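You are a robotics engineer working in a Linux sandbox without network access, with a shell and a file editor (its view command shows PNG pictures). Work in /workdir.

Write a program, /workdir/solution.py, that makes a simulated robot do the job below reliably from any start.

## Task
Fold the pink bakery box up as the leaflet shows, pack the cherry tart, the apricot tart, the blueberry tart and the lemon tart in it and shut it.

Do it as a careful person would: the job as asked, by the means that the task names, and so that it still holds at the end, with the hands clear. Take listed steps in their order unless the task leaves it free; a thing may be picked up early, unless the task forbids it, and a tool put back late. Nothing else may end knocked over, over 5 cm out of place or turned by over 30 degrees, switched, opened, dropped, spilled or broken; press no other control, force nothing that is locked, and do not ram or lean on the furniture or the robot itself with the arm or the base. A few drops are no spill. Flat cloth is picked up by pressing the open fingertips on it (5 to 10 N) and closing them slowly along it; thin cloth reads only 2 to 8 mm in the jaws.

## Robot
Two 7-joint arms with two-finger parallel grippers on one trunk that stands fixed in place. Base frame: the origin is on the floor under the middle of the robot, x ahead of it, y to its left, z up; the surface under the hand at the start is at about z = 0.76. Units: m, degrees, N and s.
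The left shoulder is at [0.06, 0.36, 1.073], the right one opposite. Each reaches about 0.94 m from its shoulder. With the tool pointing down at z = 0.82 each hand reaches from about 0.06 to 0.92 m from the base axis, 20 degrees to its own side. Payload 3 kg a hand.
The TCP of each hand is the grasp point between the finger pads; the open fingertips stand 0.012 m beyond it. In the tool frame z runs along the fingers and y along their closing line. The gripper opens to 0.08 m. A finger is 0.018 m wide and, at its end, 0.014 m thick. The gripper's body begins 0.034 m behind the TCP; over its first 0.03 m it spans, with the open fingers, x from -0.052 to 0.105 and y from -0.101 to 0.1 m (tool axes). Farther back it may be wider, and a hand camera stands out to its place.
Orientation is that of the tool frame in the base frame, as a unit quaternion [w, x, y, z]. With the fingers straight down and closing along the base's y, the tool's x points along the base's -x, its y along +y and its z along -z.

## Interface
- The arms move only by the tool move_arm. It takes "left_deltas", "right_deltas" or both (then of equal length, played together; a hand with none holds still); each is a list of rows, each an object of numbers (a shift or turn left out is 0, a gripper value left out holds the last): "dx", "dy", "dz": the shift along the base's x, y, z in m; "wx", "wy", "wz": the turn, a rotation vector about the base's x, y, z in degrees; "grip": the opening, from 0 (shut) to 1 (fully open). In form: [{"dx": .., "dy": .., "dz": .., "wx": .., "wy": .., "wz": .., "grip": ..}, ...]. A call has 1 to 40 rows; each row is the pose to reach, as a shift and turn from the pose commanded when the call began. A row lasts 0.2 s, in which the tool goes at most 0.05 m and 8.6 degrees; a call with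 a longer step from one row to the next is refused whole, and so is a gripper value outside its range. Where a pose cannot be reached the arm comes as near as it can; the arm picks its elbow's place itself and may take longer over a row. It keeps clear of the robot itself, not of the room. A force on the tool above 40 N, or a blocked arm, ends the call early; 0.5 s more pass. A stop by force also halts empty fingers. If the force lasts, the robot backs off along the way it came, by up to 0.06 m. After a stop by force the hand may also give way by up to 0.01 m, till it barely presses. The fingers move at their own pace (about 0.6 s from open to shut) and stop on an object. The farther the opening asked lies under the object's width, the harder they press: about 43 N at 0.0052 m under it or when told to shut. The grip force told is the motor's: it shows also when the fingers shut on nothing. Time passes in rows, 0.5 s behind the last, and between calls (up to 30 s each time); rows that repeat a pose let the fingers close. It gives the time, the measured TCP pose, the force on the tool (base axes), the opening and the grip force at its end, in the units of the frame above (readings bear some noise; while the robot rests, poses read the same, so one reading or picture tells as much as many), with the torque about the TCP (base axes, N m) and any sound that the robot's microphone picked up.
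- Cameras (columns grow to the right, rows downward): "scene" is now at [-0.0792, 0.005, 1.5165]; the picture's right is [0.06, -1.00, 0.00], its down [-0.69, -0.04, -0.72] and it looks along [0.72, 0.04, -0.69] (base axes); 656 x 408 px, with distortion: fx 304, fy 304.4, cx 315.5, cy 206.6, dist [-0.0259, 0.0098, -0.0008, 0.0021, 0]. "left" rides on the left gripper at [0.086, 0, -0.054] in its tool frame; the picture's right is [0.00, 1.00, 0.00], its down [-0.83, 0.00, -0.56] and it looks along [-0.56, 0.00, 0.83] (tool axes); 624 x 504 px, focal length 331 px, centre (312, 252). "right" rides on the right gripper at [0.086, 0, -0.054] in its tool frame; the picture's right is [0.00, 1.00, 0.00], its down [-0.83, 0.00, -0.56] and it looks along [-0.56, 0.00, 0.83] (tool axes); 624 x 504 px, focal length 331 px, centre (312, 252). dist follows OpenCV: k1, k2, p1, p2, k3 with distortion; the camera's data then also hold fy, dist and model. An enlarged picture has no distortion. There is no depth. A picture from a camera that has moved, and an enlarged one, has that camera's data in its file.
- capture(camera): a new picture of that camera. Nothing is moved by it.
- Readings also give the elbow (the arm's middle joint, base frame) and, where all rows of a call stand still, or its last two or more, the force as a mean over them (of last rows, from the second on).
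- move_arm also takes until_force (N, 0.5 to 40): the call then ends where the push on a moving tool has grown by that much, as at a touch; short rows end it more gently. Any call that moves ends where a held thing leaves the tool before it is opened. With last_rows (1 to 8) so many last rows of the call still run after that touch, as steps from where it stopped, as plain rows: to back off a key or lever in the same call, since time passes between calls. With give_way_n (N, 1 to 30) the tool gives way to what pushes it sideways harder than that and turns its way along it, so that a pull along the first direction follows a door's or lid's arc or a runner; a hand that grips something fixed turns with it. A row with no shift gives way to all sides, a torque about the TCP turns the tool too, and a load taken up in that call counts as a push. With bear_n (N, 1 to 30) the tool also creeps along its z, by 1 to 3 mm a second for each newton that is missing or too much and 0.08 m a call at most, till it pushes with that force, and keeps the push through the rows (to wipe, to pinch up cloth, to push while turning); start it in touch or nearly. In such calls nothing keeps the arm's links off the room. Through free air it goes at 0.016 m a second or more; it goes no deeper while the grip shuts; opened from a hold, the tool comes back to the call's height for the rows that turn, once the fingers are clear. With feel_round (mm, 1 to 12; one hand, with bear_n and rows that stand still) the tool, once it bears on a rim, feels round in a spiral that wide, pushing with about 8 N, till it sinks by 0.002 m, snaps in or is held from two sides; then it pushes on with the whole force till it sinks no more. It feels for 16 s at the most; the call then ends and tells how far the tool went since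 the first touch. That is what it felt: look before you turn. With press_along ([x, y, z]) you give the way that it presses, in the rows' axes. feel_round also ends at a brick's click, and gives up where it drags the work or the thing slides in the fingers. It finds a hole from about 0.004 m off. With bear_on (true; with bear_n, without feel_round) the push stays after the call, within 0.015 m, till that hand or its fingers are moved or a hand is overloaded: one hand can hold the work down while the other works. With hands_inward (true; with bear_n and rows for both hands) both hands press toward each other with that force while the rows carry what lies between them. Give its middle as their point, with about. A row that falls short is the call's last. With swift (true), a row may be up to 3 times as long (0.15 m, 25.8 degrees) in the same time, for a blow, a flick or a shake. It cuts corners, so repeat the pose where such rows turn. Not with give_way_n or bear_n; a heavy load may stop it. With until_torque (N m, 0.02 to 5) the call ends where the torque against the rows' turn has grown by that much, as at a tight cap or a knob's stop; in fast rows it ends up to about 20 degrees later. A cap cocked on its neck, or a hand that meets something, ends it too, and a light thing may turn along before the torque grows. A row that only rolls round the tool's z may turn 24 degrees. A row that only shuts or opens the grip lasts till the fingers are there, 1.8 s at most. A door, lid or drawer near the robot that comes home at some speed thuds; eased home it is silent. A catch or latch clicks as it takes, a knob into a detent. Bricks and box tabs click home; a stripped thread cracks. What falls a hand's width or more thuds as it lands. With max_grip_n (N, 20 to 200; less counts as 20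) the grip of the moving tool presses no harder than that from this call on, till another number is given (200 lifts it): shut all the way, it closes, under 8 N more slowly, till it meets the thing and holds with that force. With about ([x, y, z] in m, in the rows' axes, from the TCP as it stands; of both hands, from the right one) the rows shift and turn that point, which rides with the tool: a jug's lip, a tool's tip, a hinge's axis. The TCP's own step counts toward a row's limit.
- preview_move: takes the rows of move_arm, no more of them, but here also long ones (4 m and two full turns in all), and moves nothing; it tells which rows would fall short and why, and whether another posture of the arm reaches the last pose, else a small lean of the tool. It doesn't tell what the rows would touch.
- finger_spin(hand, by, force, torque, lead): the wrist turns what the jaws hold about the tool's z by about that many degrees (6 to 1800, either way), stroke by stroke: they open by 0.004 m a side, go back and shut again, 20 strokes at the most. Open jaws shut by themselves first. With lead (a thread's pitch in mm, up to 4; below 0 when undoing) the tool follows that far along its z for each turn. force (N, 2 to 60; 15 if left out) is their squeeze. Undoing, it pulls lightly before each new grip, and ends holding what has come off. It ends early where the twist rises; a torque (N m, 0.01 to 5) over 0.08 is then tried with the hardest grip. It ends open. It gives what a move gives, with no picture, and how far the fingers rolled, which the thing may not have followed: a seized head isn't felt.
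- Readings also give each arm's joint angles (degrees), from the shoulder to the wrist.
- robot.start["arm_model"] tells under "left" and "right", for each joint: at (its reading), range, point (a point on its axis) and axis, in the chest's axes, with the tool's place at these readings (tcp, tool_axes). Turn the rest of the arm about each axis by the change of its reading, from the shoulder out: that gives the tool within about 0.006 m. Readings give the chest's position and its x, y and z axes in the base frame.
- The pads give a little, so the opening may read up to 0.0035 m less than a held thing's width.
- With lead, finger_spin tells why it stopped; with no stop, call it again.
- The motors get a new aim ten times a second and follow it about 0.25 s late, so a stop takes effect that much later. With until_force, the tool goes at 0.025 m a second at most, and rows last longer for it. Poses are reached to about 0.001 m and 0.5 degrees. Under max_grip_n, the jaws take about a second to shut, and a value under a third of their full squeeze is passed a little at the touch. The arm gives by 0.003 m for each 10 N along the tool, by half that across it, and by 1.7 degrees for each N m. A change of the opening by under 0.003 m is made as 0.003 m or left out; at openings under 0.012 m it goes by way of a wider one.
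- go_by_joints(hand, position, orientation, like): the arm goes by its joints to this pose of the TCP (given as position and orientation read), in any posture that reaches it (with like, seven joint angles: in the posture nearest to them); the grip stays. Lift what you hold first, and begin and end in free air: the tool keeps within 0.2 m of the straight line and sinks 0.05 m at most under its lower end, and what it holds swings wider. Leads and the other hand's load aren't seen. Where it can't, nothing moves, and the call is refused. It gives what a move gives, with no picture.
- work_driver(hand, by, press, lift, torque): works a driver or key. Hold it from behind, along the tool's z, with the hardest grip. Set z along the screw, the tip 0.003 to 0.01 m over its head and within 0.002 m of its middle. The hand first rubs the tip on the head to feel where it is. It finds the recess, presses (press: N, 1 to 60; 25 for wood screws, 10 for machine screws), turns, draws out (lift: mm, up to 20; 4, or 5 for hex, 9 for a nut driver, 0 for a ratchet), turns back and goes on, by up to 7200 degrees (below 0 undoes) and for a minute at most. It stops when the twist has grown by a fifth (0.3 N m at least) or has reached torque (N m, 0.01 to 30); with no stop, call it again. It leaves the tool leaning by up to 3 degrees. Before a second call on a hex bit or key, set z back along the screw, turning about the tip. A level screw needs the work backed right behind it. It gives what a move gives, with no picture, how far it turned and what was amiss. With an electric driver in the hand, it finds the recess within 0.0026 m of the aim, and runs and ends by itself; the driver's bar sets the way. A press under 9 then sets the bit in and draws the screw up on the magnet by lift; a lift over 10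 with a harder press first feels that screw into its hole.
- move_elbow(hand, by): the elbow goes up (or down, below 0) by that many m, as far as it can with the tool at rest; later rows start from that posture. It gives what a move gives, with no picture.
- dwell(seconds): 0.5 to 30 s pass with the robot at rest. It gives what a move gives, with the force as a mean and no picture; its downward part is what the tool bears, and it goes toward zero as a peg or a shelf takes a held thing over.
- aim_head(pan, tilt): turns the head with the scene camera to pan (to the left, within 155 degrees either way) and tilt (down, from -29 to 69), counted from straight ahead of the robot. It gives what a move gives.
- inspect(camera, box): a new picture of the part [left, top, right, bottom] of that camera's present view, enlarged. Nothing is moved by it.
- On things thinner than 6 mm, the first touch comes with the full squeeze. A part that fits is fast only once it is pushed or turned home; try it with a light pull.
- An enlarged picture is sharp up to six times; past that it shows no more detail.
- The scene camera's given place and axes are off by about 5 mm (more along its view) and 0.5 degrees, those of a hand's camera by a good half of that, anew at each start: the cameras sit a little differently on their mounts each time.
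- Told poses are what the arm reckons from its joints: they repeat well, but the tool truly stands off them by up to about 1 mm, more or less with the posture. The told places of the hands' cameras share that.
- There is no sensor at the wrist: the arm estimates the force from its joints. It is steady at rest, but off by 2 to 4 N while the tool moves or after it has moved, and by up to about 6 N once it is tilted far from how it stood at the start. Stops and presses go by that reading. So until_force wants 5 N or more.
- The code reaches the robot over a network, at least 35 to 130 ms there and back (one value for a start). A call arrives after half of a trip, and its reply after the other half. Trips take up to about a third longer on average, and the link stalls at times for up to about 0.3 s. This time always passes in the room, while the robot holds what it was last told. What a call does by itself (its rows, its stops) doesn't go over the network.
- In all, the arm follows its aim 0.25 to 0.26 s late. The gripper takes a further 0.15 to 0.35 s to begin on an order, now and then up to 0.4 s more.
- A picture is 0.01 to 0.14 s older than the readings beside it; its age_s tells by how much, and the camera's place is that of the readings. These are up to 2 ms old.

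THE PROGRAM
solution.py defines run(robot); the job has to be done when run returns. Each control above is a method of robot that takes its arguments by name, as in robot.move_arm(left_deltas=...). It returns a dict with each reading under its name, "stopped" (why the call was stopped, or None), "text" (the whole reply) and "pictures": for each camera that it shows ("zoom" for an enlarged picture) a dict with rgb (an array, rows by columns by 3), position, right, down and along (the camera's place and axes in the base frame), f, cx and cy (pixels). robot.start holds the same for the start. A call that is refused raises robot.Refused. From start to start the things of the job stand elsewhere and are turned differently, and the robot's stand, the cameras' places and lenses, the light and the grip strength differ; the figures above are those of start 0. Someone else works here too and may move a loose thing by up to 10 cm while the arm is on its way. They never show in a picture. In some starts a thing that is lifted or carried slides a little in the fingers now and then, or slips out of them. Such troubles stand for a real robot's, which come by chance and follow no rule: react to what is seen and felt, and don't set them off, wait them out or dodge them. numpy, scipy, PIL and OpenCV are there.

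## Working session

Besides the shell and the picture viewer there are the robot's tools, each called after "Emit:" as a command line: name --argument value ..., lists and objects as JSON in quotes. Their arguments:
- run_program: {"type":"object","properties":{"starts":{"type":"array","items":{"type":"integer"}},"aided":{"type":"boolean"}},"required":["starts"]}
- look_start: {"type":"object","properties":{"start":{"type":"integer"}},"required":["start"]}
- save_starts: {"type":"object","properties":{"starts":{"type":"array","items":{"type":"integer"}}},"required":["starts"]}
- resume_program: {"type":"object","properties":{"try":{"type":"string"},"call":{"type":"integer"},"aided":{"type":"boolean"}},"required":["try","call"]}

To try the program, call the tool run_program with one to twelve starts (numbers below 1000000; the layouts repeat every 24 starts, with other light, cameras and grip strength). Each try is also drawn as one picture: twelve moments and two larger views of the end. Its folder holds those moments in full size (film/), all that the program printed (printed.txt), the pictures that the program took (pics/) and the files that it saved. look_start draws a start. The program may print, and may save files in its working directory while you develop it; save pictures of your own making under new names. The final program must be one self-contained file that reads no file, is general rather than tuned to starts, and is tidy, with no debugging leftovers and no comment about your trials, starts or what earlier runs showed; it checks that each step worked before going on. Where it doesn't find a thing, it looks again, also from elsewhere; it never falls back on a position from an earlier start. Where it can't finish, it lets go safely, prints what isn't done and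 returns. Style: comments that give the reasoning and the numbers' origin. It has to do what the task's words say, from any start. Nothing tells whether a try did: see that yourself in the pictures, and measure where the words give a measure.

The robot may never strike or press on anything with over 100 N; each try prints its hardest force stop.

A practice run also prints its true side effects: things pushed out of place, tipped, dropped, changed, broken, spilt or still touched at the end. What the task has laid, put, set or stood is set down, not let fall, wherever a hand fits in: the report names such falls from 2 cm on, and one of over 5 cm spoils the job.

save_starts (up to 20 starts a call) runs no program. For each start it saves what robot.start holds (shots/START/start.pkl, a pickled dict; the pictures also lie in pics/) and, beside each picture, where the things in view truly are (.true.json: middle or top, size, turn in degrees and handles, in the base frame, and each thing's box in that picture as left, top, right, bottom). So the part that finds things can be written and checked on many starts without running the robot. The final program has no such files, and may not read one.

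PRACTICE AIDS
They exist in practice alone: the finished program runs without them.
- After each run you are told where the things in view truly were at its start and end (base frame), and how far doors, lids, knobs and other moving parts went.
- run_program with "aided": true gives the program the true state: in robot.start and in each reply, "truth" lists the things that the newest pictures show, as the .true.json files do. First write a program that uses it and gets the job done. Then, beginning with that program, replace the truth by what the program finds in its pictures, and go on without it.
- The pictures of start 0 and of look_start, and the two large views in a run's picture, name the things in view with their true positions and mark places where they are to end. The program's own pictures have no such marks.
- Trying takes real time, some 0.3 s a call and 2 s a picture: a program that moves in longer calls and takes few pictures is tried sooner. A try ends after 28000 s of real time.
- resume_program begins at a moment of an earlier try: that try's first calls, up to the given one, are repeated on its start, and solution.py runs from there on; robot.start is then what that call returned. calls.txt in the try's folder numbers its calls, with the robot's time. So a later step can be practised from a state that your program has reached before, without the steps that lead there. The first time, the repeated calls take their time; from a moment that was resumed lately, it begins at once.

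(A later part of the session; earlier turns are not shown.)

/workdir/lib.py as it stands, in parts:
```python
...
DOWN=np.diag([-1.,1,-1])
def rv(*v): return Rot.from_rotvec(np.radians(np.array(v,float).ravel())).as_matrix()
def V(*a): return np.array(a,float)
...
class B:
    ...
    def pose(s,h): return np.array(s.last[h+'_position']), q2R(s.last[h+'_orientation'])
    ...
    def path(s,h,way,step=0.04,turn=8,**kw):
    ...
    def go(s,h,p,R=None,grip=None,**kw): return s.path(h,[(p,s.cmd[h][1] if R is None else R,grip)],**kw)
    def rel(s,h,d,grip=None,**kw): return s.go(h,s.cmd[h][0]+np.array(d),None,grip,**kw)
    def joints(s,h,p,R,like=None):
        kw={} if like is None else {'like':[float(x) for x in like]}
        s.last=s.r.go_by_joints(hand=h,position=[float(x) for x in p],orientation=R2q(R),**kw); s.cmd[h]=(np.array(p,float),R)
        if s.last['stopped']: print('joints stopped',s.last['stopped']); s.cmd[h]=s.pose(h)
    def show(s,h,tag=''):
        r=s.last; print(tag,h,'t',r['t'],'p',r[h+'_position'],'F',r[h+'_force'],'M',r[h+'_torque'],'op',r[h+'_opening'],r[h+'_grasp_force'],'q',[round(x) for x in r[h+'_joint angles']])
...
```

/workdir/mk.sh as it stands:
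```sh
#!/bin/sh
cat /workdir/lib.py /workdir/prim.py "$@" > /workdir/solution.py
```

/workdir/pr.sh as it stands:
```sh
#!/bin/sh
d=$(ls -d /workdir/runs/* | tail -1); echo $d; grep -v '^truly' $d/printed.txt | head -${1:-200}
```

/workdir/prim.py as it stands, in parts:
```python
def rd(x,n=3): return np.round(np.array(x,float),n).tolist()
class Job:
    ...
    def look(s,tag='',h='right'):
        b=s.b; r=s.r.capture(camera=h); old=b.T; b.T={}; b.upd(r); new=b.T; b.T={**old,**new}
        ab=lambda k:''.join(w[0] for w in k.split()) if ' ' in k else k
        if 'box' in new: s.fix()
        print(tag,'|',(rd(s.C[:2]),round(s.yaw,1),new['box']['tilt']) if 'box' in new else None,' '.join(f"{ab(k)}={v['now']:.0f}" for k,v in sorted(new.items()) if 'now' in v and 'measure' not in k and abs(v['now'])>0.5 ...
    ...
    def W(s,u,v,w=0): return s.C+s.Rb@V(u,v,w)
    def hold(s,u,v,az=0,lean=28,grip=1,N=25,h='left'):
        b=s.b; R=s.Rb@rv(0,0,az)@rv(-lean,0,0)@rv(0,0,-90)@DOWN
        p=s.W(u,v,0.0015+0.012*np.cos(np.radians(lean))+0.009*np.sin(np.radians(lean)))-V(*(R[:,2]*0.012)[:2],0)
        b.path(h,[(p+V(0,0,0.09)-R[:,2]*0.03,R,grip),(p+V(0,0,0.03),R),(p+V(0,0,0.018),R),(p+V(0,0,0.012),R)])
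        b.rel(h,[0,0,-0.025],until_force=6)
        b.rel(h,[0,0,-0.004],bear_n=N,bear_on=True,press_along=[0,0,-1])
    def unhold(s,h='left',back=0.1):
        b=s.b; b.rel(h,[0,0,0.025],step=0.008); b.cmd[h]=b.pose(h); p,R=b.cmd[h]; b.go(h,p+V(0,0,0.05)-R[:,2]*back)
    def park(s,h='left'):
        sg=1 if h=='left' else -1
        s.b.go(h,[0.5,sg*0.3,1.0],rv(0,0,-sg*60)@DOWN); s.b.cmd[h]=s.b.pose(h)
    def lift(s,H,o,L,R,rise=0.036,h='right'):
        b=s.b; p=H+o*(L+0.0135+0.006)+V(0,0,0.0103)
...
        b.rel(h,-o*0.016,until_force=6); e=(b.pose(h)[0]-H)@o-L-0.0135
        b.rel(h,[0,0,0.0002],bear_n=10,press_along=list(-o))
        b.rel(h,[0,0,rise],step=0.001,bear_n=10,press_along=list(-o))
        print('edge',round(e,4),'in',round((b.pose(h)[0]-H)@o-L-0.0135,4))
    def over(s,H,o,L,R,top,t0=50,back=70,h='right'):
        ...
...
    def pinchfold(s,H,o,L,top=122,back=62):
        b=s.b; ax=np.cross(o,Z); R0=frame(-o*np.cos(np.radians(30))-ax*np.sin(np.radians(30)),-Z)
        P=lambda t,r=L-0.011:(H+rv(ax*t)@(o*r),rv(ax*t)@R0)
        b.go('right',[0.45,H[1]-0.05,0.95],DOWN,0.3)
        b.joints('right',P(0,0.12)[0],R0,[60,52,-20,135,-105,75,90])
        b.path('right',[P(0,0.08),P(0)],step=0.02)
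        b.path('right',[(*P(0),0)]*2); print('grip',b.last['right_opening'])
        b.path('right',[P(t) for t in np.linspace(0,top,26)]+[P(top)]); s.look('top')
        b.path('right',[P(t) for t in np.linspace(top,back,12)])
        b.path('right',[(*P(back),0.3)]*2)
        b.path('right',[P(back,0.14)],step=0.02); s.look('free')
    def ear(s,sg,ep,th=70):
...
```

Emit:
run_program --starts '[0]' --aided true

```text
start 0: the program ran to its end; ended at 129 s after 76 calls; force stops 1, the hardest at 41 N; side effects: none; picture: runs/019_start0/film.png
truly, at the start (base frame, m): pink bakery box middle [0.686, -0.222, 0.761], turned 2.0 degrees; cherry tart middle [0.727, 0.36, 0.774], turned -85.0 degrees; pink bakery box inside top [0.686, -0.22, 0.763], turned 2.0 degrees; apricot tart middle [0.734, 0.272, 0.774], turned -62.0 degrees; blueberry tart middle [0.655, 0.354, 0.774], turned -39.0 degrees; lemon tart middle [0.662, 0.267, 0.774], turned -16.0 degrees; measure button middle [0.657, 0.497, 0.789], slid to -0.0 (shut 0.0, open 0.003); tin tart tray middle [0.695, 0.313, 0.766], turned -85.0 degrees; laser measure middle [0.675, 0.5, 0.773], turned 8.0 degrees; pink bakery box left back ear middle [0.566, -0.124, 0.761], turned to 0.0 degrees (shut 90.0, open 0.0); pink bakery box left side middle [0.569, -0.226, 0.761], turned to -0.0 degrees (shut 90.0, open 0.0); pink bakery box left lid wing middle [0.573, -0.023, 0.761], turned to 0.0 degrees (shut 90.0, open 0.0); pink bakery box back wall middle [0.683, -0.12, 0.761], turned to -0.0 degrees (shut 90.0, open 0.0); pink bakery box lid middle [0.679, -0.023, 0.761], turned to 0.0 degrees (shut 90.0, open 0.0); pink bakery box left front ear middle [0.573, -0.329, 0.761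], turned to -0.0 degrees (shut 90.0, open 0.0); pink bakery box lid flap middle [0.676, 0.07, 0.761], turned to 0.0 degrees (shut 90.0, open 0.0)
truly, at the end (base frame, m): pink bakery box middle [0.688, -0.192, 0.762], turned 4.0 degrees; cherry tart middle [0.727, 0.36, 0.774], turned -85.0 degrees; pink bakery box inside top [0.688, -0.19, 0.764], turned 4.0 degrees; apricot tart middle [0.734, 0.272, 0.774], turned -62.0 degrees; blueberry tart middle [0.655, 0.354, 0.774], turned -39.0 degrees; lemon tart middle [0.662, 0.267, 0.774], turned -16.0 degrees; pink bakery box left back ear middle [0.605, -0.125, 0.798], turned to 93.3 degrees (shut 90.0, open 0.0); pink bakery box left side middle [0.585, -0.199, 0.785], turned to 61.6 degrees (shut 90.0, open 0.0); pink bakery box lid flap middle [0.668, 0.099, 0.762], turned to 0.2 degrees (shut 90.0, open 0.0); pink bakery box lid middle [0.674, 0.007, 0.761], turned to 0.6 degrees (shut 90.0, open 0.0); pink bakery box right lid wing middle [0.78, 0.018, 0.762], turned to 0.4 degrees (shut 90.0, open 0.0); pink bakery box back wall middle [0.681, -0.09, 0.762], turned to -0.3 degrees (shut 90.0, open 0.0); pink bakery box left front ear middle [0.61, -0.29, 0.795], turned to 46.9 degrees (shut 90.0, open 0.0); pink bakery box left lid wing middle [0.568, 0.003, 0.762], turned to 0.2 degrees (shut 90.0, open 0.0); pink bakery box front wall middle [0.695, -0.294, 0.762], turned to -1.6 degrees (shut 90.0, open 0.0); pink bakery box right back ear middle [0.797, -0.082, 0.767], turned to 1.3 degrees (shut 90.0, open 0.0)
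truly, parts that move: measure button slides from 0 (shut) to 3 (open) mm: -0 at the start, -0 to -0 on the way, -0 at the end; pink bakery box left back ear turns from 90 (shut) to 0 (open) degrees: 0 at the start, -0.2 to 172 on the way, 93.3 at the end; pink bakery box left side turns from 90 (shut) to 0 (open) degrees: -0 at the start, -0 to 121.4 on the way, 61.6 at the end; pink bakery box left lid wing turns from 90 (shut) to 0 (open) degrees: 0 at the start, 0 to 0.2 on the way, 0.2 at the end; pink bakery box back wall turns from 90 (shut) to 0 (open) degrees: -0 at the start, -1.6 to 0.6 on the way, -0.3 at the end; pink bakery box lid turns from 90 (shut) to 0 (open) degrees: 0 at the start, 0 to 1.2 on the way, 0.6 at the end; pink bakery box left front ear turns from 90 (shut) to 0 (open) degrees: -0 at the start, -0 to 89.1 on the way, 46.9 at the end; pink bakery box lid flap turns from 90 (shut) to 0 (open) degrees: 0 at the start, 0 to 0.2 on the way, 0.2 at the end
1.8, -0.4, 3.8] [-5.6, 0.7, 24.0] t 36.1
free | ([0.633, -0.249], -2.0, 0) rs=10 F [1.9, 1.3, 2.6] [-5.9, 0.8, 24.3] t 39.6
 | ([0.632, -0.248], -2.0, 0) rs=10 F [0.5, 0.2, 2.0] [0.0, -0.5, 0.6] t 45.9
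grip 0.0029
top | ([0.632, -0.248], -2.0, 0) ls=121 rs=10 F [0.1, 0.6, 6.3] [-1.5, -1.0, 1.0] t 60.7
free | ([0.632, -0.249], -2.0, 0) ls=62 rs=10 F [2.0, -1.4, 2.5] [-0.4, -1.8, 1.8] t 67.2
 | ([0.632, -0.249], -2.0, 0) ls=62 rs=10 F [-1.9, 1.0, 3.7] [-0.5, -0.9, 1.6] t 70.2
 left t 76.3 p [0.651, -0.0245, 0.7774] F [-6.9, 0.3, 19.8] M [0.3, -0.12, -0.14] op 0.0799 0.0 q [8, 52, 25, 97, 16, 25, -83]
ear120 | ([0.633, -0.249], -2.0, 0) rs=10 F [1.1, -0.2, 3.7] [-6.2, 0.3, 23.6] t 82.2
op 0.0
shut | ([0.633, -0.249], -2.0, 0) rs=10 F [-0.3, 0.2, 2.3] [-6.3, 0.5, 23.6] t 84.6
ear | ([0.633, -0.249], -2.0, 0) rs=10 F [0.6, 0.8, 3.7] [-7.6, 1.1, 26.2] t 87.3
   >> ['stopped in row 15 (right hand): the force on the tool passed its limit at 41 N (the readings are from after the stop); the commanded pose is now the m']
ear120 | ([0.67, -0.226], 4.0, 0) fw=-2 lfe=32 ls=74 F [0.9, -0.4, 4.6] [0.0, -1.1, 3.5] t 93.5
op 0.0
shut | ([0.676, -0.192], 1.0, 1) bw=1 fw=-2 lfe=89 ls=66 F [0.3, -1.9, 4.1] [-1.0, -0.1, 4.2] t 95.9
ear | ([0.676, -0.193], 1.0, 1) bw=1 fw=-2 lfe=47 ls=60 wt=1 F [-0.2, -0.5, 2.9] [-1.0, -1.1, 3.5] t 97.9
 | ([0.676, -0.192], 1.0, 1) bw=1 fw=-2 iw=1 lfe=47 ls=60 wt=1 F [-0.9, 0.5, 1.9] [0.0, -1.3, -0.2] t 100.5
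   >> ['right hand out of reach, approached as far as the arm can: row 9 (row 9: the arm is stretched; short by 0.028 m and 0.0 degrees)']
   >> ['right hand out of reach, approached as far as the arm can: row 4 (row 4: the arm is stretched; short by 0.01 m and 0.0 degrees)']
ear120 | ([0.677, -0.193], 1.0, 1) bw=1 rbe=1 rs=10 F [0.4, 0.0, 3.5] [-8.0, -0.1, 24.2] t 109.5
op 0.0
shut | ([0.677, -0.193], 1.0, 1) bw=1 fw=-2 rbe=1 rs=10 F [1.3, 1.4, 2.5] [-7.7, 0.2, 24.3] t 112.6
ear | ([0.677, -0.193], 1.0, 1) bw=1 fw=-2 rbe=1 rs=10 F [0.0, -0.8, 0.4] [-7.0, 0.1, 23.6] t 114.5
ear120 | ([0.695, -0.193], 5.0, 0) fw=-1 lbe=120 lfe=47 ls=68 rbe=1 F [-0.6, 1.4, 2.5] [2.8, -5.0, 24.9] t 121.0
op 0.0072
shut | ([0.693, -0.193], 4.0, 0) bw=-2 lbe=172 lfe=47 ls=90 lid=1 rbe=1 F [-2.0, 16.4, 3.6] [2.5, -6.0, 24.9] t 123.4
ear | ([0.693, -0.193], 4.0, 0) bw=-1 fw=-1 lbe=93 lfe=47 ls=62 lid=1 rbe=1 F [-1.7, 0.4, 1.5] [1.5, -5.0, 25.6] t 125.7
 | ([0.688, -0.192], 4.0, 0) fw=-2 lbe=93 lfe=47 ls=62 lid=1 rbe=1 F [-1.2, -0.7, 1.9] [0.8, -1.9, -0.9] t 128.5
```

```bash
cd /workdir; ./pr.sh 5 | cut -c1-200; sed -n 11,16p runs/019_start0/calls.txt | tr '\n' ';'; python3 - <<'E'
s=open('prim.py').read()
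s=s.replace("b.go(h,p-V(0,0,0.001),R,until_force=5)\n","b.go(h,p-V(0,0,0.001),R,until_force=5); b.show(h,'table')\n")
s=s.replace("e=(b.pose(h)[0]-H)@o-L-0.0135\n","e=(b.pose(h)[0]-H)@o-L-0.0135; b.show(h,'edge')\n")
s=s.replace("""        b.rel(h,[0,0,rise],step=0.001,bear_n=10,press_along=list(-o))
""","""        b.show(h,'pre')
        for k in range(6): b.rel(h,[0,0,rise/6],step=0.001,bear_n=10,press_along=list(-o)); s.look(rd([(b.pose(h)[0]-H)@o-L-0.0135,b.pose(h)[0][2]],4))
""")
open('prim.py','w').write(s)
E
cat > ex/e13.py <<'E'
def run(robot):
    j=Job(robot); b=j.b; j.look(); W=j.W
    RR=j.Rb@rv(0,0,90)@DOWN
    H=W(0.0915,-0.055); o=j.Rb[:,0]
    j.lift(H,o,0.051,RR)
E
./mk.sh ex/e13.py
```

```text
/workdir/runs/019_start0
dragged | ([0.632, -0.247], -2.0, 0)  F [2.2, 0.8, 1.3] [-0.4, -0.6, 0.8] t 8.4
 left t 18.5 p [0.6148, -0.2029, 0.7776] F [-5.0, 1.6, 16.1] M [0.2, -0.19, -0.3] op 0.0799 0.0 q [38, 59, 7, 83, -18, 10, 10]
edge 0.0002 in -0.0225
top | ([0.632, -0.249], -2.0, 0) rs=10 F [1.8, -0.4, 3.8] [-5.6, 0.7, 24.0] t 36.1
free | ([0.633, -0.249], -2.0, 0) rs=10 F [1.9, 1.3, 2.6] [-5.9, 0.8, 24.3] t 39.6
11 20.1 s move_arm;12 21.5 s move_arm;13 22.8 s move_arm;14 23.6 s move_arm;15 31.5 s move_arm;16 36.1 s move_arm;
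```

Emit:
resume_program --try "019_start0" --call 10 --aided true

```text
start 0: the program ran to its end; ended at 35 s after 17 calls; force stops 0; side effects: bakery box is still touched; bakery box back is still touched; picture: runs/020_start0/film.png
truly, at the start (base frame, m): pink bakery box middle [0.686, -0.222, 0.761], turned 2.0 degrees; cherry tart middle [0.727, 0.36, 0.774], turned -85.0 degrees; pink bakery box inside top [0.686, -0.22, 0.763], turned 2.0 degrees; apricot tart middle [0.734, 0.272, 0.774], turned -62.0 degrees; blueberry tart middle [0.655, 0.354, 0.774], turned -39.0 degrees; lemon tart middle [0.662, 0.267, 0.774], turned -16.0 degrees; measure button middle [0.657, 0.497, 0.789], slid to -0.0 (shut 0.0, open 0.003); tin tart tray middle [0.695, 0.313, 0.766], turned -85.0 degrees; laser measure middle [0.675, 0.5, 0.773], turned 8.0 degrees; pink bakery box left back ear middle [0.566, -0.124, 0.761], turned to 0.0 degrees (shut 90.0, open 0.0); pink bakery box left side middle [0.569, -0.226, 0.761], turned to -0.0 degrees (shut 90.0, open 0.0); pink bakery box left lid wing middle [0.573, -0.023, 0.761], turned to 0.0 degrees (shut 90.0, open 0.0); pink bakery box back wall middle [0.683, -0.12, 0.761], turned to -0.0 degrees (shut 90.0, open 0.0); pink bakery box lid middle [0.679, -0.023, 0.761], turned to 0.0 degrees (shut 90.0, open 0.0); pink bakery box left front ear middle [0.573, -0.329, 0.761], turned to -0.0 degrees (shut 90.0, open 0.0); pink bakery box lid flap middle [0.676, 0.07, 0.761], turned to 0.0 degrees (shut 90.0, open 0.0)
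truly, at the end (base frame, m): pink bakery box middle [0.632, -0.249, 0.761], turned -2.0 degrees; cherry tart middle [0.727, 0.36, 0.774], turned -85.0 degrees; pink bakery box inside top [0.632, -0.248, 0.763], turned -2.0 degrees; apricot tart middle [0.734, 0.272, 0.774], turned -62.0 degrees; blueberry tart middle [0.655, 0.354, 0.774], turned -39.0 degrees; lemon tart middle [0.662, 0.267, 0.774], turned -16.0 degrees; pink bakery box back wall middle [0.636, -0.147, 0.761], turned to 0.0 degrees (shut 90.0, open 0.0); pink bakery box right front ear middle [0.744, -0.357, 0.765], turned to 0.0 degrees (shut 90.0, open 0.0); pink bakery box right side middle [0.749, -0.254, 0.765], turned to 8.4 degrees (shut 90.0, open 0.0); pink bakery box left side middle [0.515, -0.245, 0.762], turned to 0.0 degrees (shut 90.0, open 0.0); pink bakery box right back ear middle [0.753, -0.152, 0.765], turned to 0.0 degrees (shut 90.0, open 0.0); pink bakery box front wall middle [0.628, -0.352, 0.762], turned to 0.0 degrees (shut 90.0, open 0.0); pink bakery box lid middle [0.64, -0.05, 0.761], turned to -0.0 degrees (shut 90.0, open 0.0); pink bakery box wall top middle [0.627, -0.38, 0.762], turned to -0.0 degrees (shut 90.0, open 0.0); pink bakery box left front ear middle [0.511, -0.347, 0.762], turned to 0.0 degrees (shut 90.0, open 0.0); pink bakery box inner wall middle [0.625, -0.409, 0.762], turned to -0.0 degrees (shut 90.0, open 0.0)
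truly, parts that move: measure button slides from 0 (shut) to 3 (open) mm: -0 at the start, -0 to -0 on the way, -0 at the end; pink bakery box left back ear turns from 90 (shut) to 0 (open) degrees: 0 at the start, 0 to 0 on the way, 0 at the end; pink bakery box left side turns from 90 (shut) to 0 (open) degrees: -0 at the start, -0 to -0 on the way, 0 at the end; pink bakery box left lid wing turns from 90 (shut) to 0 (open) degrees: 0 at the start, 0 to 0 on the way, 0 at the end; pink bakery box back wall turns from 90 (shut) to 0 (open) degrees: -0 at the start, -0 to -0 on the way, 0 at the end; pink bakery box lid turns from 90 (shut) to 0 (open) degrees: 0 at the start, 0 to 0 on the way, -0 at the end; pink bakery box left front ear turns from 90 (shut) to 0 (open) degrees: -0 at the start, -0 to -0 on the way, 0 at the end; pink bakery box lid flap turns from 90 (shut) to 0 (open) degrees: 0 at the start, 0 to 0 on the way, 0 at the end
 | ([0.632, -0.248], -2.0, 0)  F [0.6, -0.6, 2.9] [-5.0, 1.6, 16.1] t 18.5
table right t 21.2 p [0.7921, -0.309, 0.7717] F [3.5, -1.9, 4.9] M [-0.04, 0.04, -0.12] op 0.0 33.3 q [-6, 57, 13, 77, -14, 47, -77]
edge right t 22.5 p [0.7858, -0.3095, 0.7719] F [-0.2, -1.9, 3.9] M [-0.04, -0.01, -0.02] op 0.0 33.6 q [-6, 56, 13, 79, -14, 46, -76]
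pre right t 23.4 p [0.7848, -0.3089, 0.7719] F [5.5, -0.8, 2.0] M [0.07, -0.14, 0.0] op 0.0 33.0 q [-6, 56, 13, 80, -14, 46, -76]
[-0.0024, 0.777] | ([0.632, -0.249], -2.0, 0) rs=6 F [8.7, -1.9, 0.2] [-7.8, 3.1, 24.3] t 25.2
[-0.0035, 0.7831] | ([0.632, -0.249], -2.0, 0) rs=13 F [8.3, -1.0, 0.5] [-8.1, 2.9, 24.2] t 27.1
[-0.0049, 0.7888] | ([0.632, -0.249], -2.0, 0) rs=20 F [7.6, -2.8, -1.3] [-8.0, 2.8, 24.1] t 29.1
[-0.0066, 0.7946] | ([0.632, -0.249], -2.0, 0) rs=26 F [6.2, -1.2, -1.3] [-7.9, 2.7, 24.6] t 31.1
[-0.0116, 0.8004] | ([0.632, -0.249], -2.0, 0) rs=8 F [1.6, 0.8, 1.1] [-7.3, 2.0, 24.2] t 33.1
[-0.0195, 0.807] | ([0.632, -0.249], -2.0, 0) rs=8 F [3.3, 0.0, 2.0] [-6.7, 1.6, 23.6] t 35.0
edge -0.0001 in -0.0195
```

```bash
cd /workdir; python3 - <<'E'
s=open('prim.py').read()
a=s.index("    def lift("); b_=s.index("    def pinchfold")
s=s[:a]+'''    def lift(s,H,o,L,R,rises=(0.022,0.030),h='right',N=10,r1=None):
        b=s.b; p=H+o*(L+0.0135+0.006)+V(0,0,0.0103)
        b.path(h,[(p+V(0,0,0.07),R,0),(p+V(0,0,0.03),R)])
        for k,rise in enumerate(rises):
            b.path(h,[(p+V(0,0,0.016),R),(p+V(0,0,0.008),R)]); b.cmd[h]=b.pose(h); b.go(h,p-V(0,0,0.001),R,until_force=5); z0=b.pose(h)[0][2]
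            b.rel(h,-o*0.016,until_force=6); e=(b.pose(h)[0]-H)@o-L-0.0135
            if k==0: H=H+o*e
            b.rel(h,[0,0,0.0002],bear_n=N,press_along=list(-o))
            b.rel(h,[0,0,rise],step=0.001 if rise<0.04 else 0.002,bear_n=N,press_along=list(-o))
            d=(b.pose(h)[0]-H)@o-0.0135+0.0015; th=np.degrees(np.arccos(np.clip((d-0.001)/L,-1,1)))
            s.look(f'z0 {z0:.4f} edge {e:.4f} th {th:.0f}',h)
            if k<len(rises)-1: b.rel(h,o*0.012,step=0.006); b.cmd[h]=b.pose(h); b.go(h,V(*p[:2],b.cmd[h][0][2]))
        return H,th,L*np.sin(np.radians(th))-0.001-(b.pose(h)[0][2]-0.012-H[2])
    def over(s,H,o,L,R,top,t0=50,d0=0.002,back=70,h='right'):
        b=s.b
        def Q(t):
            a=np.radians(t); d=np.cos(a)*o+np.sin(a)*Z; n=np.sin(a)*o-np.cos(a)*Z
            if t<=90: K=H+L*d+0.0015*n-Z*np.interp(t,[t0,90],[d0,0.009])
            else: K=H+(L-0.009)*d+0.0015*n
            return K+0.0135*o+0.012*Z,R
        b.path(h,[Q(t) for t in np.arange(t0+5,top,5)]+[Q(top)]*2); s.look('top',h)
        b.path(h,[Q(t) for t in np.arange(top,back,-10)]+[Q(back)]); b.rel(h,o*0.015+Z*0.04); b.cmd[h]=b.pose(h); s.look('free',h)
    def turnto(s,h,p,yaw,g=None):
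        b=s.b; R=b.cmd[h][1]; y0=np.degrees(np.arctan2(-R[1,0],-R[0,0])); q7=b.last[h+'_joint angles'][6]
        y0+=360*np.round((5-q7-y0)/360); p0=b.cmd[h][0]; n=int(abs(yaw-y0)//90)+1
        b.path(h,[(p0+(p-p0)*k/n,rv(0,0,y0+(yaw-y0)*k/n)@DOWN,g) for k in range(1,n+1)],turn=8 if n<2 else 8.5)
    def ear2(s,sg,ep,top=140,back=75):
        b=s.b; z=0.026+0.012; dr=sg*ep; y0=-90*dr+s.yaw; G=s.W(sg*0.0915,ep*0.0733,z)
        P=lambda t:(G+rv(0,0,dr*t)@s.Rb[:,1]*ep*0.04,rv(0,0,y0+dr*t)@DOWN)
        p,R=P(0); o=s.Rb[:,0]*sg*0.012
        s.turnto('right',p+o+Z*0.06,y0,0.8); b.go('right',p+o,step=0.02)
        b.path('right',[(p+o*(1-k),R,0.8*(1-k)) for k in (0.25,0.5,0.75,1,1)]); op=b.last['right_opening']
        b.path('right',[P(t) for t in np.linspace(0,top,19)]+[P(top)]); s.look(f'ear {op}')
        b.path('right',[P(t) for t in np.linspace(top,back,9)]+[(*P(back),0.4)]*2+[(P(back)[0]+Z*0.06,P(back)[1])]); s.look('free')
'''+s[b_:]
s=s.replace("def pinchfold(s,H,o,L,top=122,back=62):","def pinchfold(s,H,o,L,top=122,back=62,shift=V(0,0,0)):")
s=s.replace("        b.path('right',[(*P(back),0.3)]*2)\n","        H=H+shift; b.path('right',[P(back)],step=0.01)\n        b.path('right',[(*P(back),0.3)]*2)\n")
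open('prim.py','w').write(s)
E
cat > ex/e13.py <<'E'
def run(robot):
    j=Job(robot); b=j.b; j.look(); W=j.W
    RR=j.Rb@rv(0,0,90)@DOWN
    H=W(0.0915,-0.055); o=j.Rb[:,0]
    H,th,d0=j.lift(H,o,0.051,RR); print(d0); j.over(H,o,0.051,RR,140,th,d0)
    j.unhold(); j.park(); j.look()
    j.pinchfold(W(-0.0915,0),-j.Rb[:,0],0.051,shift=V(0.035,0,0))
    b.joints('right',W(-0.05,-0.05,0.16),j.Rb@rv(0,0,90)@DOWN,[0,40,10,100,-10,30,-70]); j.look()
    j.hold(0.0,0.285,0); b.show('left')
    j.ear2(1,-1); j.ear2(-1,-1); j.ear2(-1,1); j.ear2(1,1)
    j.turnto('right',W(0,-0.18,0.12),j.yaw); j.unhold(back=0.02); j.look()
E
./mk.sh ex/e13.py
```

```text
(no output)
```

Emit:
resume_program --try "019_start0" --call 10 --aided true

```text
start 0: the program ran to its end; ended at 159 s after 73 calls; force stops 0; side effects: none; picture: runs/021_start0/film.png
truly, at the start (base frame, m): pink bakery box middle [0.686, -0.222, 0.761], turned 2.0 degrees; cherry tart middle [0.727, 0.36, 0.774], turned -85.0 degrees; pink bakery box inside top [0.686, -0.22, 0.763], turned 2.0 degrees; apricot tart middle [0.734, 0.272, 0.774], turned -62.0 degrees; blueberry tart middle [0.655, 0.354, 0.774], turned -39.0 degrees; lemon tart middle [0.662, 0.267, 0.774], turned -16.0 degrees; measure button middle [0.657, 0.497, 0.789], slid to -0.0 (shut 0.0, open 0.003); tin tart tray middle [0.695, 0.313, 0.766], turned -85.0 degrees; laser measure middle [0.675, 0.5, 0.773], turned 8.0 degrees; pink bakery box left back ear middle [0.566, -0.124, 0.761], turned to 0.0 degrees (shut 90.0, open 0.0); pink bakery box left side middle [0.569, -0.226, 0.761], turned to -0.0 degrees (shut 90.0, open 0.0); pink bakery box left lid wing middle [0.573, -0.023, 0.761], turned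 to 0.0 degrees (shut 90.0, open 0.0); pink bakery box back wall middle [0.683, -0.12, 0.761], turned to -0.0 degrees (shut 90.0, open 0.0); pink bakery box lid middle [0.679, -0.023, 0.761], turned to 0.0 degrees (shut 90.0, open 0.0); pink bakery box left front ear middle [0.573, -0.329, 0.761], turned to -0.0 degrees (shut 90.0, open 0.0); pink bakery box lid flap middle [0.676, 0.07, 0.761], turned to 0.0 degrees (shut 90.0, open 0.0)
truly, at the end (base frame, m): pink bakery box middle [0.67, -0.249, 0.762], turned -2.0 degrees; cherry tart middle [0.727, 0.36, 0.774], turned -85.0 degrees; pink bakery box inside top [0.67, -0.247, 0.763], turned -2.0 degrees; apricot tart middle [0.734, 0.272, 0.774], turned -62.0 degrees; blueberry tart middle [0.655, 0.354, 0.774], turned -39.0 degrees; lemon tart middle [0.662, 0.267, 0.774], turned -16.0 degrees; pink bakery box lid flap middle [0.679, 0.042, 0.761], turned to -0.0 degrees (shut 90.0, open 0.0); pink bakery box inner wall middle [0.665, -0.409, 0.762], turned to 0.0 degrees (shut 90.0, open 0.0); pink bakery box wall top middle [0.666, -0.38, 0.762], turned to 0.1 degrees (shut 90.0, open 0.0); pink bakery box lid middle [0.676, -0.05, 0.761], turned to 0.0 degrees (shut 90.0, open 0.0); pink bakery box front wall middle [0.667, -0.351, 0.762], turned to 0.2 degrees (shut 90.0, open 0.0); pink bakery box right front ear middle [0.741, -0.333, 0.795], turned to 73.7 degrees (shut 90.0, open 0.0); pink bakery box left front ear middle [0.589, -0.328, 0.797], turned to 73.0 degrees (shut 90.0, open 0.0); pink bakery box left lid wing middle [0.57, -0.043, 0.762], turned to 0.0 degrees (shut 90.0, open 0.0); pink bakery box right lid wing middle [0.782, -0.05, 0.762], turned to 0.3 degrees (shut 90.0, open 0.0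); pink bakery box back wall middle [0.673, -0.147, 0.762], turned to -0.0 degrees (shut 90.0, open 0.0)
truly, parts that move: measure button slides from 0 (shut) to 3 (open) mm: -0 at the start, -0 to -0 on the way, -0 at the end; pink bakery box left back ear turns from 90 (shut) to 0 (open) degrees: 0 at the start, -0.2 to 139.7 on the way, 72.9 at the end; pink bakery box left side turns from 90 (shut) to 0 (open) degrees: -0 at the start, -0 to 121.4 on the way, 62.6 at the end; pink bakery box left lid wing turns from 90 (shut) to 0 (open) degrees: 0 at the start, 0 to 0 on the way, 0 at the end; pink bakery box back wall turns from 90 (shut) to 0 (open) degrees: -0 at the start, -0.4 to 0.1 on the way, -0 at the end; pink bakery box lid turns from 90 (shut) to 0 (open) degrees: 0 at the start, 0 to 0.1 on the way, 0 at the end; pink bakery box left front ear turns from 90 (shut) to 0 (open) degrees: -0 at the start, -0 to 140.2 on the way, 73 at the end; pink bakery box lid flap turns from 90 (shut) to 0 (open) degrees: 0 at the start, 0 to 0.2 on the way, -0 at the end
 | ([0.632, -0.248], -2.0, 0)  F [0.6, -0.6, 2.9] [-5.0, 1.6, 16.1] t 18.5
z0 0.7717 edge -0.0003 th 31 | ([0.632, -0.249], -2.0, 0) rs=28 F [8.2, -0.2, 1.5] [-6.1, 1.8, 23.4] t 29.4
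z0 0.7714 edge -0.0009 th 45 | ([0.632, -0.25], -2.0, 0) rs=46 F [4.3, 0.8, 0.4] [-5.3, 1.1, 23.3] t 42.9
0.008208410938672688
top | ([0.632, -0.25], -2.0, 0) rbe=-1 rfe=-1 rs=135 F [3.1, -2.1, 5.6] [-3.2, -0.3, 24.3] t 47.7
free | ([0.632, -0.25], -2.0, 0) rbe=-1 rfe=-1 rs=70 F [0.4, -0.4, 2.2] [-2.7, -0.7, 23.9] t 51.3
 | ([0.632, -0.248], -2.0, 0) rbe=-1 rfe=-1 rs=70 F [1.1, 2.0, 1.6] [-0.2, -1.6, 1.6] t 57.8
grip 0.0029
top | ([0.633, -0.248], -2.0, 0) ls=121 rbe=-1 rfe=-1 rs=70 F [-2.0, 0.2, 5.5] [-0.2, -1.2, 0.8] t 73.0
free | ([0.667, -0.249], -2.0, 0) ls=62 rbe=-1 rfe=-1 rs=70 F [0.0, -2.4, 2.3] [-0.6, -1.3, 0.7] t 80.7
 | ([0.667, -0.249], -2.0, 0) ls=62 rbe=-1 rfe=-1 rs=70 F [0.4, -0.3, 2.4] [-0.1, -1.5, 1.3] t 83.4
 left t 89.4 p [0.6776, 0.041, 0.7774] F [-5.5, 1.0, 19.6] M [0.12, -0.06, -0.24] op 0.0799 0.0 q [3, 50, 24, 97, 19, 28, -91]
ear 0.0029 | ([0.668, -0.249], -2.0, 0) ls=62 rbe=-1 rfe=140 rs=90 F [-1.7, -1.6, 4.5] [-4.5, 0.7, 25.5] t 98.7
free | ([0.668, -0.249], -2.0, 0) ls=62 rbe=-1 rfe=74 rs=70 F [0.9, -0.5, 2.2] [-4.3, 0.9, 25.4] t 105.2
ear 0.0029 | ([0.669, -0.249], -2.0, 0) lfe=140 ls=90 rbe=-1 rfe=74 rs=70 F [2.1, 1.4, 3.6] [-3.2, 0.5, 25.1] t 116.3
free | ([0.669, -0.249], -2.0, 0) lfe=73 ls=62 rbe=-1 rfe=74 rs=70 F [1.2, 0.1, 2.4] [-3.7, 1.1, 25.6] t 121.7
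ear 0.0029 | ([0.668, -0.249], -2.0, 0) lbe=140 lfe=73 ls=90 rbe=-1 rfe=74 rs=70 F [2.1, -2.3, 3.4] [-2.4, -0.5, 24.2] t 132.8
free | ([0.668, -0.249], -2.0, 0) lbe=73 lfe=73 ls=63 rbe=-1 rfe=74 rs=70 F [1.1, -0.7, 2.1] [-1.8, -0.7, 24.0] t 138.2
ear 0.0029 | ([0.671, -0.249], -2.0, 0) lbe=73 lfe=73 ls=63 rbe=140 rfe=74 rs=90 F [0.9, -1.8, 3.5] [-0.8, -0.7, 24.0] t 149.3
free | ([0.671, -0.249], -2.0, 0) lbe=73 lfe=73 ls=63 rbe=73 rfe=74 rs=71 F [1.0, 2.5, 3.3] [-0.3, -1.0, 23.9] t 154.6
 | ([0.67, -0.249], -2.0, 0) lbe=73 lfe=73 ls=63 rbe=73 rfe=74 rs=71 F [1.8, 1.3, 2.5] [0.4, -1.8, -0.2] t 159.3
```

```bash
cd /workdir; ./pr.sh 12 | cut -c1-200
```

```text
/workdir/runs/021_start0
 | ([0.632, -0.248], -2.0, 0)  F [0.6, -0.6, 2.9] [-5.0, 1.6, 16.1] t 18.5
z0 0.7717 edge -0.0003 th 31 | ([0.632, -0.249], -2.0, 0) rs=28 F [8.2, -0.2, 1.5] [-6.1, 1.8, 23.4] t 29.4
z0 0.7714 edge -0.0009 th 45 | ([0.632, -0.25], -2.0, 0) rs=46 F [4.3, 0.8, 0.4] [-5.3, 1.1, 23.3] t 42.9
0.008208410938672688
top | ([0.632, -0.25], -2.0, 0) rbe=-1 rfe=-1 rs=135 F [3.1, -2.1, 5.6] [-3.2, -0.3, 24.3] t 47.7
free | ([0.632, -0.25], -2.0, 0) rbe=-1 rfe=-1 rs=70 F [0.4, -0.4, 2.2] [-2.7, -0.7, 23.9] t 51.3
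 | ([0.632, -0.248], -2.0, 0) rbe=-1 rfe=-1 rs=70 F [1.1, 2.0, 1.6] [-0.2, -1.6, 1.6] t 57.8
grip 0.0029
top | ([0.633, -0.248], -2.0, 0) ls=121 rbe=-1 rfe=-1 rs=70 F [-2.0, 0.2, 5.5] [-0.2, -1.2, 0.8] t 73.0
free | ([0.667, -0.249], -2.0, 0) ls=62 rbe=-1 rfe=-1 rs=70 F [0.0, -2.4, 2.3] [-0.6, -1.3, 0.7] t 80.7
 | ([0.667, -0.249], -2.0, 0) ls=62 rbe=-1 rfe=-1 rs=70 F [0.4, -0.3, 2.4] [-0.1, -1.5, 1.3] t 83.4
 left t 89.4 p [0.6776, 0.041, 0.7774] F [-5.5, 1.0, 19.6] M [0.12, -0.06, -0.24] op 0.0799 0.0 q [3, 50, 24, 97, 19, 28, -91]
```

```bash
cd /workdir; tail -1 runs/021_start0/calls.txt
cat >> prim.py <<'E'
    def holdwall(s,v=0.04,lean=20,N=15,h='left',sg=-1):
        b=s.b; R=s.Rb@rv(-lean,0,0)@rv(0,0,-90)@DOWN; p=s.W(sg*0.0915,v,0.036); o=s.Rb[:,0]*sg*0.012
        b.path(h,[(p+o+Z*0.08,R,0.8)]); b.cmd[h]=b.pose(h); b.go(h,p+o,R,step=0.02)
        b.path(h,[(p+o*(1-k),R,0.8*(1-k)) for k in (0.25,0.5,0.75,1,1)]); print('wall',b.last[h+'_opening'])
        b.rel(h,[0,0,-0.002],bear_n=N,bear_on=True,press_along=[0,0,-1])
    def roll(s,u=0.04,t0=20,dbg=True):
        b=s.b; R=s.Rb@DOWN; g=0.036
        def at(v,z,g): return s.W(u,v-g/2,z+0.012),R,g/0.08   # v: pad of the inner finger, z: tips
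        def tip(t):
            a=np.radians(t); return at(-0.0765-0.108*np.cos(a)-0.0015-0.0135,0.108*np.sin(a)-0.010,g)
        def top(t):
            a=np.radians(t); return at(-0.0765-0.047*np.cos(a)-0.0015*np.sin(a)-0.0135,0.0512+0.047*np.sin(a)-0.0015*np.cos(a),g)
        def down(t):
            a=np.radians(t); r=np.interp(t,[0,70],[0.027,0.038]); v=-0.0697+r*np.cos(a)+0.0015*np.sin(a)
            return at(v,0.0512-r*np.sin(a)+0.0015*np.cos(a),v+0.0785)
        p=tip(t0)[0]-s.Rb[:,1]*0.015
        b.path('right',[(p+Z*0.06,R,g/0.08),(p,R)],step=0.02)
        for way in([tip(t) for t in range(t0,61,5)],[tip(t) for t in range(65,91,5)],[top(t) for t in range(95,121,5)],[top(t) for t in range(125,151,5)],[top(t) for t in range(155,181,5)],
            [down(t) for t in range(5,31,5)],[down(t) for t in range(35,61,5)],[down(t) for t in range(65,91,5)],[(*down(90)[:2],0)]*3):
            b.path('right',way); s.look(b.last['right_opening'])
            if b.last['stopped']: break
        b.path('right',[(*b.cmd['right'],0.5)]*2); s.look('open'); b.rel('right',[0,0,0.08]); s.look('up')
E
cat > ex/e14.py <<'E'
def run(robot):
    j=Job(robot); b=j.b; j.look(); W=j.W
    j.holdwall(); j.look()
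    H,th,d0=j.lift(W(-0.05,-0.0765),-j.Rb[:,1],0.1105,j.Rb@DOWN,rises=(0.04,0.07),N=8)
    b.rel('right',-j.Rb[:,1]*0.04,step=0.01); b.cmd['right']=b.pose('right'); j.look()
    j.roll()
E
./mk.sh ex/e14.py
```

```text
83 159.4 s capture
```

Emit:
resume_program --try "021_start0" --call 83 --aided true

```text
start 0: the program ran to its end; ended at 216 s after 46 calls; force stops 0; side effects: bakery box left side is still touched; picture: runs/022_start0/film.png
truly, at the start (base frame, m): pink bakery box middle [0.686, -0.222, 0.761], turned 2.0 degrees; cherry tart middle [0.727, 0.36, 0.774], turned -85.0 degrees; pink bakery box inside top [0.686, -0.22, 0.763], turned 2.0 degrees; apricot tart middle [0.734, 0.272, 0.774], turned -62.0 degrees; blueberry tart middle [0.655, 0.354, 0.774], turned -39.0 degrees; lemon tart middle [0.662, 0.267, 0.774], turned -16.0 degrees; measure button middle [0.657, 0.497, 0.789], slid to -0.0 (shut 0.0, open 0.003); tin tart tray middle [0.695, 0.313, 0.766], turned -85.0 degrees; laser measure middle [0.675, 0.5, 0.773], turned 8.0 degrees; pink bakery box left back ear middle [0.566, -0.124, 0.761], turned to 0.0 degrees (shut 90.0, open 0.0); pink bakery box left side middle [0.569, -0.226, 0.761], turned to -0.0 degrees (shut 90.0, open 0.0); pink bakery box left lid wing middle [0.573, -0.023, 0.761], turned to 0.0 degrees (shut 90.0, open 0.0); pink bakery box back wall middle [0.683, -0.12, 0.761], turned to -0.0 degrees (shut 90.0, open 0.0); pink bakery box lid middle [0.679, -0.023, 0.761], turned to 0.0 degrees (shut 90.0, open 0.0); pink bakery box left front ear middle [0.573, -0.329, 0.761], turned to -0.0 degrees (shut 90.0, open 0.0); pink bakery box lid flap middle [0.676, 0.07, 0.761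], turned to 0.0 degrees (shut 90.0, open 0.0)
truly, at the end (base frame, m): pink bakery box middle [0.673, -0.25, 0.761], turned -2.0 degrees; pink bakery box inside top [0.673, -0.248, 0.763], turned -2.0 degrees; pink bakery box left side middle [0.582, -0.247, 0.787], turned to 89.4 degrees (shut 90.0, open 0.0); pink bakery box left back ear middle [0.611, -0.166, 0.787], turned to 72.7 degrees (shut 90.0, open 0.0); pink bakery box right front ear middle [0.748, -0.342, 0.794], turned to 57.5 degrees (shut 90.0, open 0.0); pink bakery box front wall middle [0.67, -0.352, 0.762], turned to 0.4 degrees (shut 90.0, open 0.0); pink bakery box back wall middle [0.677, -0.148, 0.762], turned to 0.0 degrees (shut 90.0, open 0.0); pink bakery box wall top middle [0.669, -0.381, 0.762], turned to -0.4 degrees (shut 90.0, open 0.0); pink bakery box right side middle [0.774, -0.253, 0.785], turned to 68.4 degrees (shut 90.0, open 0.0); pink bakery box left front ear middle [0.607, -0.33, 0.787], turned to 73.2 degrees (shut 90.0, open 0.0); pink bakery box inner wall middle [0.668, -0.41, 0.762], turned to -0.4 degrees (shut 90.0, open 0.0); pink bakery box left lid wing middle [0.573, -0.044, 0.762], turned to 0.1 degrees (shut 90.0, open 0.0); pink bakery box right back ear middle [0.752, -0.171, 0.795], turned to 72.3 degrees (shut 90.0, open 0.0); pink bakery box lid middle [0.68, -0.051, 0.762], turned to -0.0 degrees (shut 90.0, open 0.0); pink bakery box lid flap middle [0.683, 0.041, 0.762], turned to 0.0 degrees (shut 90.0, open 0.0); cup of rice middle [0.94, -0.53, 0.786], turned 0.0 degrees
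truly, parts that move: measure button slides from 0 (shut) to 3 (open) mm: -0 at the start, -0 to -0 on the way, -0 at the end; pink bakery box left back ear turns from 90 (shut) to 0 (open) degrees: 0 at the start, -0.2 to 139.7 on the way, 72.7 at the end; pink bakery box left side turns from 90 (shut) to 0 (open) degrees: -0 at the start, -0 to 121.4 on the way, 89.4 at the end; pink bakery box left lid wing turns from 90 (shut) to 0 (open) degrees: 0 at the start, 0 to 0.1 on the way, 0.1 at the end; pink bakery box back wall turns from 90 (shut) to 0 (open) degrees: -0 at the start, -0.4 to 0.1 on the way, 0 at the end; pink bakery box lid turns from 90 (shut) to 0 (open) degrees: 0 at the start, 0 to 0.1 on the way, -0 at the end; pink bakery box left front ear turns from 90 (shut) to 0 (open) degrees: -0 at the start, -0 to 140.2 on the way, 73.2 at the end; pink bakery box lid flap turns from 90 (shut) to 0 (open) degrees: 0 at the start, 0 to 0.2 on the way, 0 at the end
 | ([0.67, -0.249], -2.0, 0) lbe=73 lfe=73 ls=63 rbe=73 rfe=74 rs=71 F [1.7, 1.1, 2.6] [-0.5, -1.3, 0.7] t 159.4
wall 0.0029
 | ([0.671, -0.25], -2.0, 0) lbe=73 lfe=73 ls=90 rbe=72 rfe=73 rs=70 F [2.4, 1.6, 3.0] [-3.4, -0.3, 14.5] t 165.5
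z0 0.7720 edge 0.0032 th 28 | ([0.672, -0.25], -2.0, 0) fw=10 iw=10 lbe=73 lfe=73 ls=89 rbe=72 rfe=73 rs=70 wt=12 F [2.1, -4.8, 1.0] [-3.0, 2.0, 14.0] t 175.7
z0 0.7719 edge 0.0034 th 53 | ([0.672, -0.25], -2.0, 0) lbe=73 lfe=73 ls=90 rbe=72 rfe=73 rs=70 F [0.8, 0.0, 1.1] [-0.5, 0.9, 14.4] t 189.5
 | ([0.672, -0.25], -2.0, 0) lbe=73 lfe=73 ls=90 rbe=72 rfe=73 rs=70 F [0.0, 0.8, 2.9] [-0.8, 1.5, 15.0] t 191.1
0.036 | ([0.672, -0.25], -2.0, 0) lbe=73 lfe=73 ls=90 rbe=72 rfe=73 rs=70 F [0.3, -0.5, 4.7] [-0.2, 0.4, 13.8] t 196.1
0.036 | ([0.672, -0.25], -2.0, 0) lbe=73 lfe=73 ls=90 rbe=72 rfe=73 rs=70 F [-0.2, -0.6, 4.0] [0.1, 0.1, 15.2] t 198.0
0.036 | ([0.672, -0.25], -2.0, 0) lbe=73 lfe=73 ls=90 rbe=72 rfe=73 rs=70 F [2.5, -0.6, 3.0] [0.6, -0.9, 14.3] t 200.0
0.036 | ([0.673, -0.25], -2.0, 0) lbe=73 lfe=73 ls=90 rbe=72 rfe=73 rs=70 F [1.4, 0.2, 2.4] [0.0, 0.5, 13.8] t 202.0
0.036 | ([0.673, -0.25], -2.0, 0) lbe=73 lfe=73 ls=90 rbe=72 rfe=73 rs=70 F [-0.6, 1.0, 3.2] [0.3, -0.5, 14.7] t 204.0
0.0364 | ([0.675, -0.248], 0.0, 0) lbe=73 lfe=73 ls=89 rbe=72 rfe=67 rs=82 F [-6.0, -1.7, 8.5] [1.4, -1.0, 14.7] t 206.0
0.0275 | ([0.674, -0.249], -1.0, 0) lbe=73 lfe=73 ls=89 rbe=72 rfe=61 rs=71 F [0.6, 0.6, 4.4] [0.1, -0.7, 14.5] t 208.7
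0.0106 | ([0.674, -0.25], -2.0, 0) lbe=73 lfe=73 ls=89 rbe=72 rfe=61 rs=71 F [-1.0, 1.3, 3.8] [-0.4, 0.6, 16.5] t 210.7
0.0 | ([0.673, -0.25], -2.0, 0) lbe=73 lfe=73 ls=89 rbe=72 rfe=61 rs=71 F [-1.0, 1.1, 4.0] [0.1, -1.0, 14.7] t 212.4
open | ([0.673, -0.25], -2.0, 0) lbe=73 lfe=73 ls=89 rbe=72 rfe=53 rs=70 F [-1.9, 1.0, 4.3] [-0.3, 0.1, 15.0] t 214.2
up | ([0.673, -0.25], -2.0, 0) lbe=73 lfe=73 ls=89 rbe=72 rfe=58 rs=68 F [0.5, -0.9, 1.6] [0.3, -0.8, 14.1] t 215.4
```

```bash
cd /workdir; cat >> prim.py <<'E'
    def liftfront(s,u=-0.05,N=7):
        b=s.b; h='right'; R=s.Rb@DOWN; o=-s.Rb[:,1]; H=s.W(u,-0.0765); L=0.113; ax=np.cross(Z,o)
        p=H+o*(L+0.0135+0.006)+V(0,0,0.0103)
        b.path(h,[(p+V(0,0,0.07),R,0),(p+V(0,0,0.03),R),(p+V(0,0,0.016),R),(p+V(0,0,0.008),R)]); b.cmd[h]=b.pose(h); b.go(h,p-V(0,0,0.001),R,until_force=5)
        b.rel(h,-o*0.016,until_force=6); print('edge',(b.pose(h)[0]-H)@o-L-0.0135)
        b.rel(h,[0,0,0.0002],bear_n=N,press_along=list(-o))
        k=o*0.0135+Z*0.012
        def P(z):
            Q=rv(ax*np.interp(z,[0,0.01,0.02,0.04,0.075],[0,12,22,36,50]))
            return z*Z-o*(L-np.sqrt(L*L-z*z))*1.1+Q@k,Q@R
        for z0,z1,dip in((0,0.025,0),(0.025,0.05,15),(0.05,0.075,30)):
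            K=b.cmd[h][0]-P(z0)[0]
            b.path(h,[(K+P(z)[0],P(z)[1]) for z in np.linspace(z0,z1,18)[1:]],bear_n=N,press_along=list(-o*np.cos(np.radians(dip))-Z*np.sin(np.radians(dip)))); s.look(z1)
        b.rel(h,o*0.05,step=0.01); b.cmd[h]=b.pose(h); b.go(h,b.cmd[h][0],R); s.look('free')
E
python3 - <<'E'
s=open('/workdir/prim.py').read()
s=s.replace("def roll(s,u=0.04,t0=20,dbg=True):","def roll(s,u=0.03,t0=10,dbg=True):")
s=s.replace("at(-0.0765-0.108*np.cos(a)-0.0015-0.0135,0.108*np.sin(a)-0.010,g)","at(-0.0765-0.107*np.cos(a)-0.0015*np.sin(a)-0.0135,0.107*np.sin(a)-0.012,g)")
s=s.replace("b.path('right',[(p+Z*0.06,R,g/0.08),(p,R)],step=0.02)\n        for way in([tip(t) for t in range(t0,61,5)],","b.path('right',[(p+Z*0.06,R,g/0.08),(p,R)],step=0.02)\n        for way in([tip(t) for t in range(t0,41,3)],[tip(t) for t in range(45,61,5)],")
open('/workdir/prim.py','w').write(s)
E
cat > ex/e14.py <<'E'
def run(robot):
    j=Job(robot); b=j.b; j.look(); W=j.W
    j.holdwall(); j.look()
    j.liftfront()
    j.roll(u=0.02)
E
./mk.sh ex/e14.py
```

```text
(no output)
```

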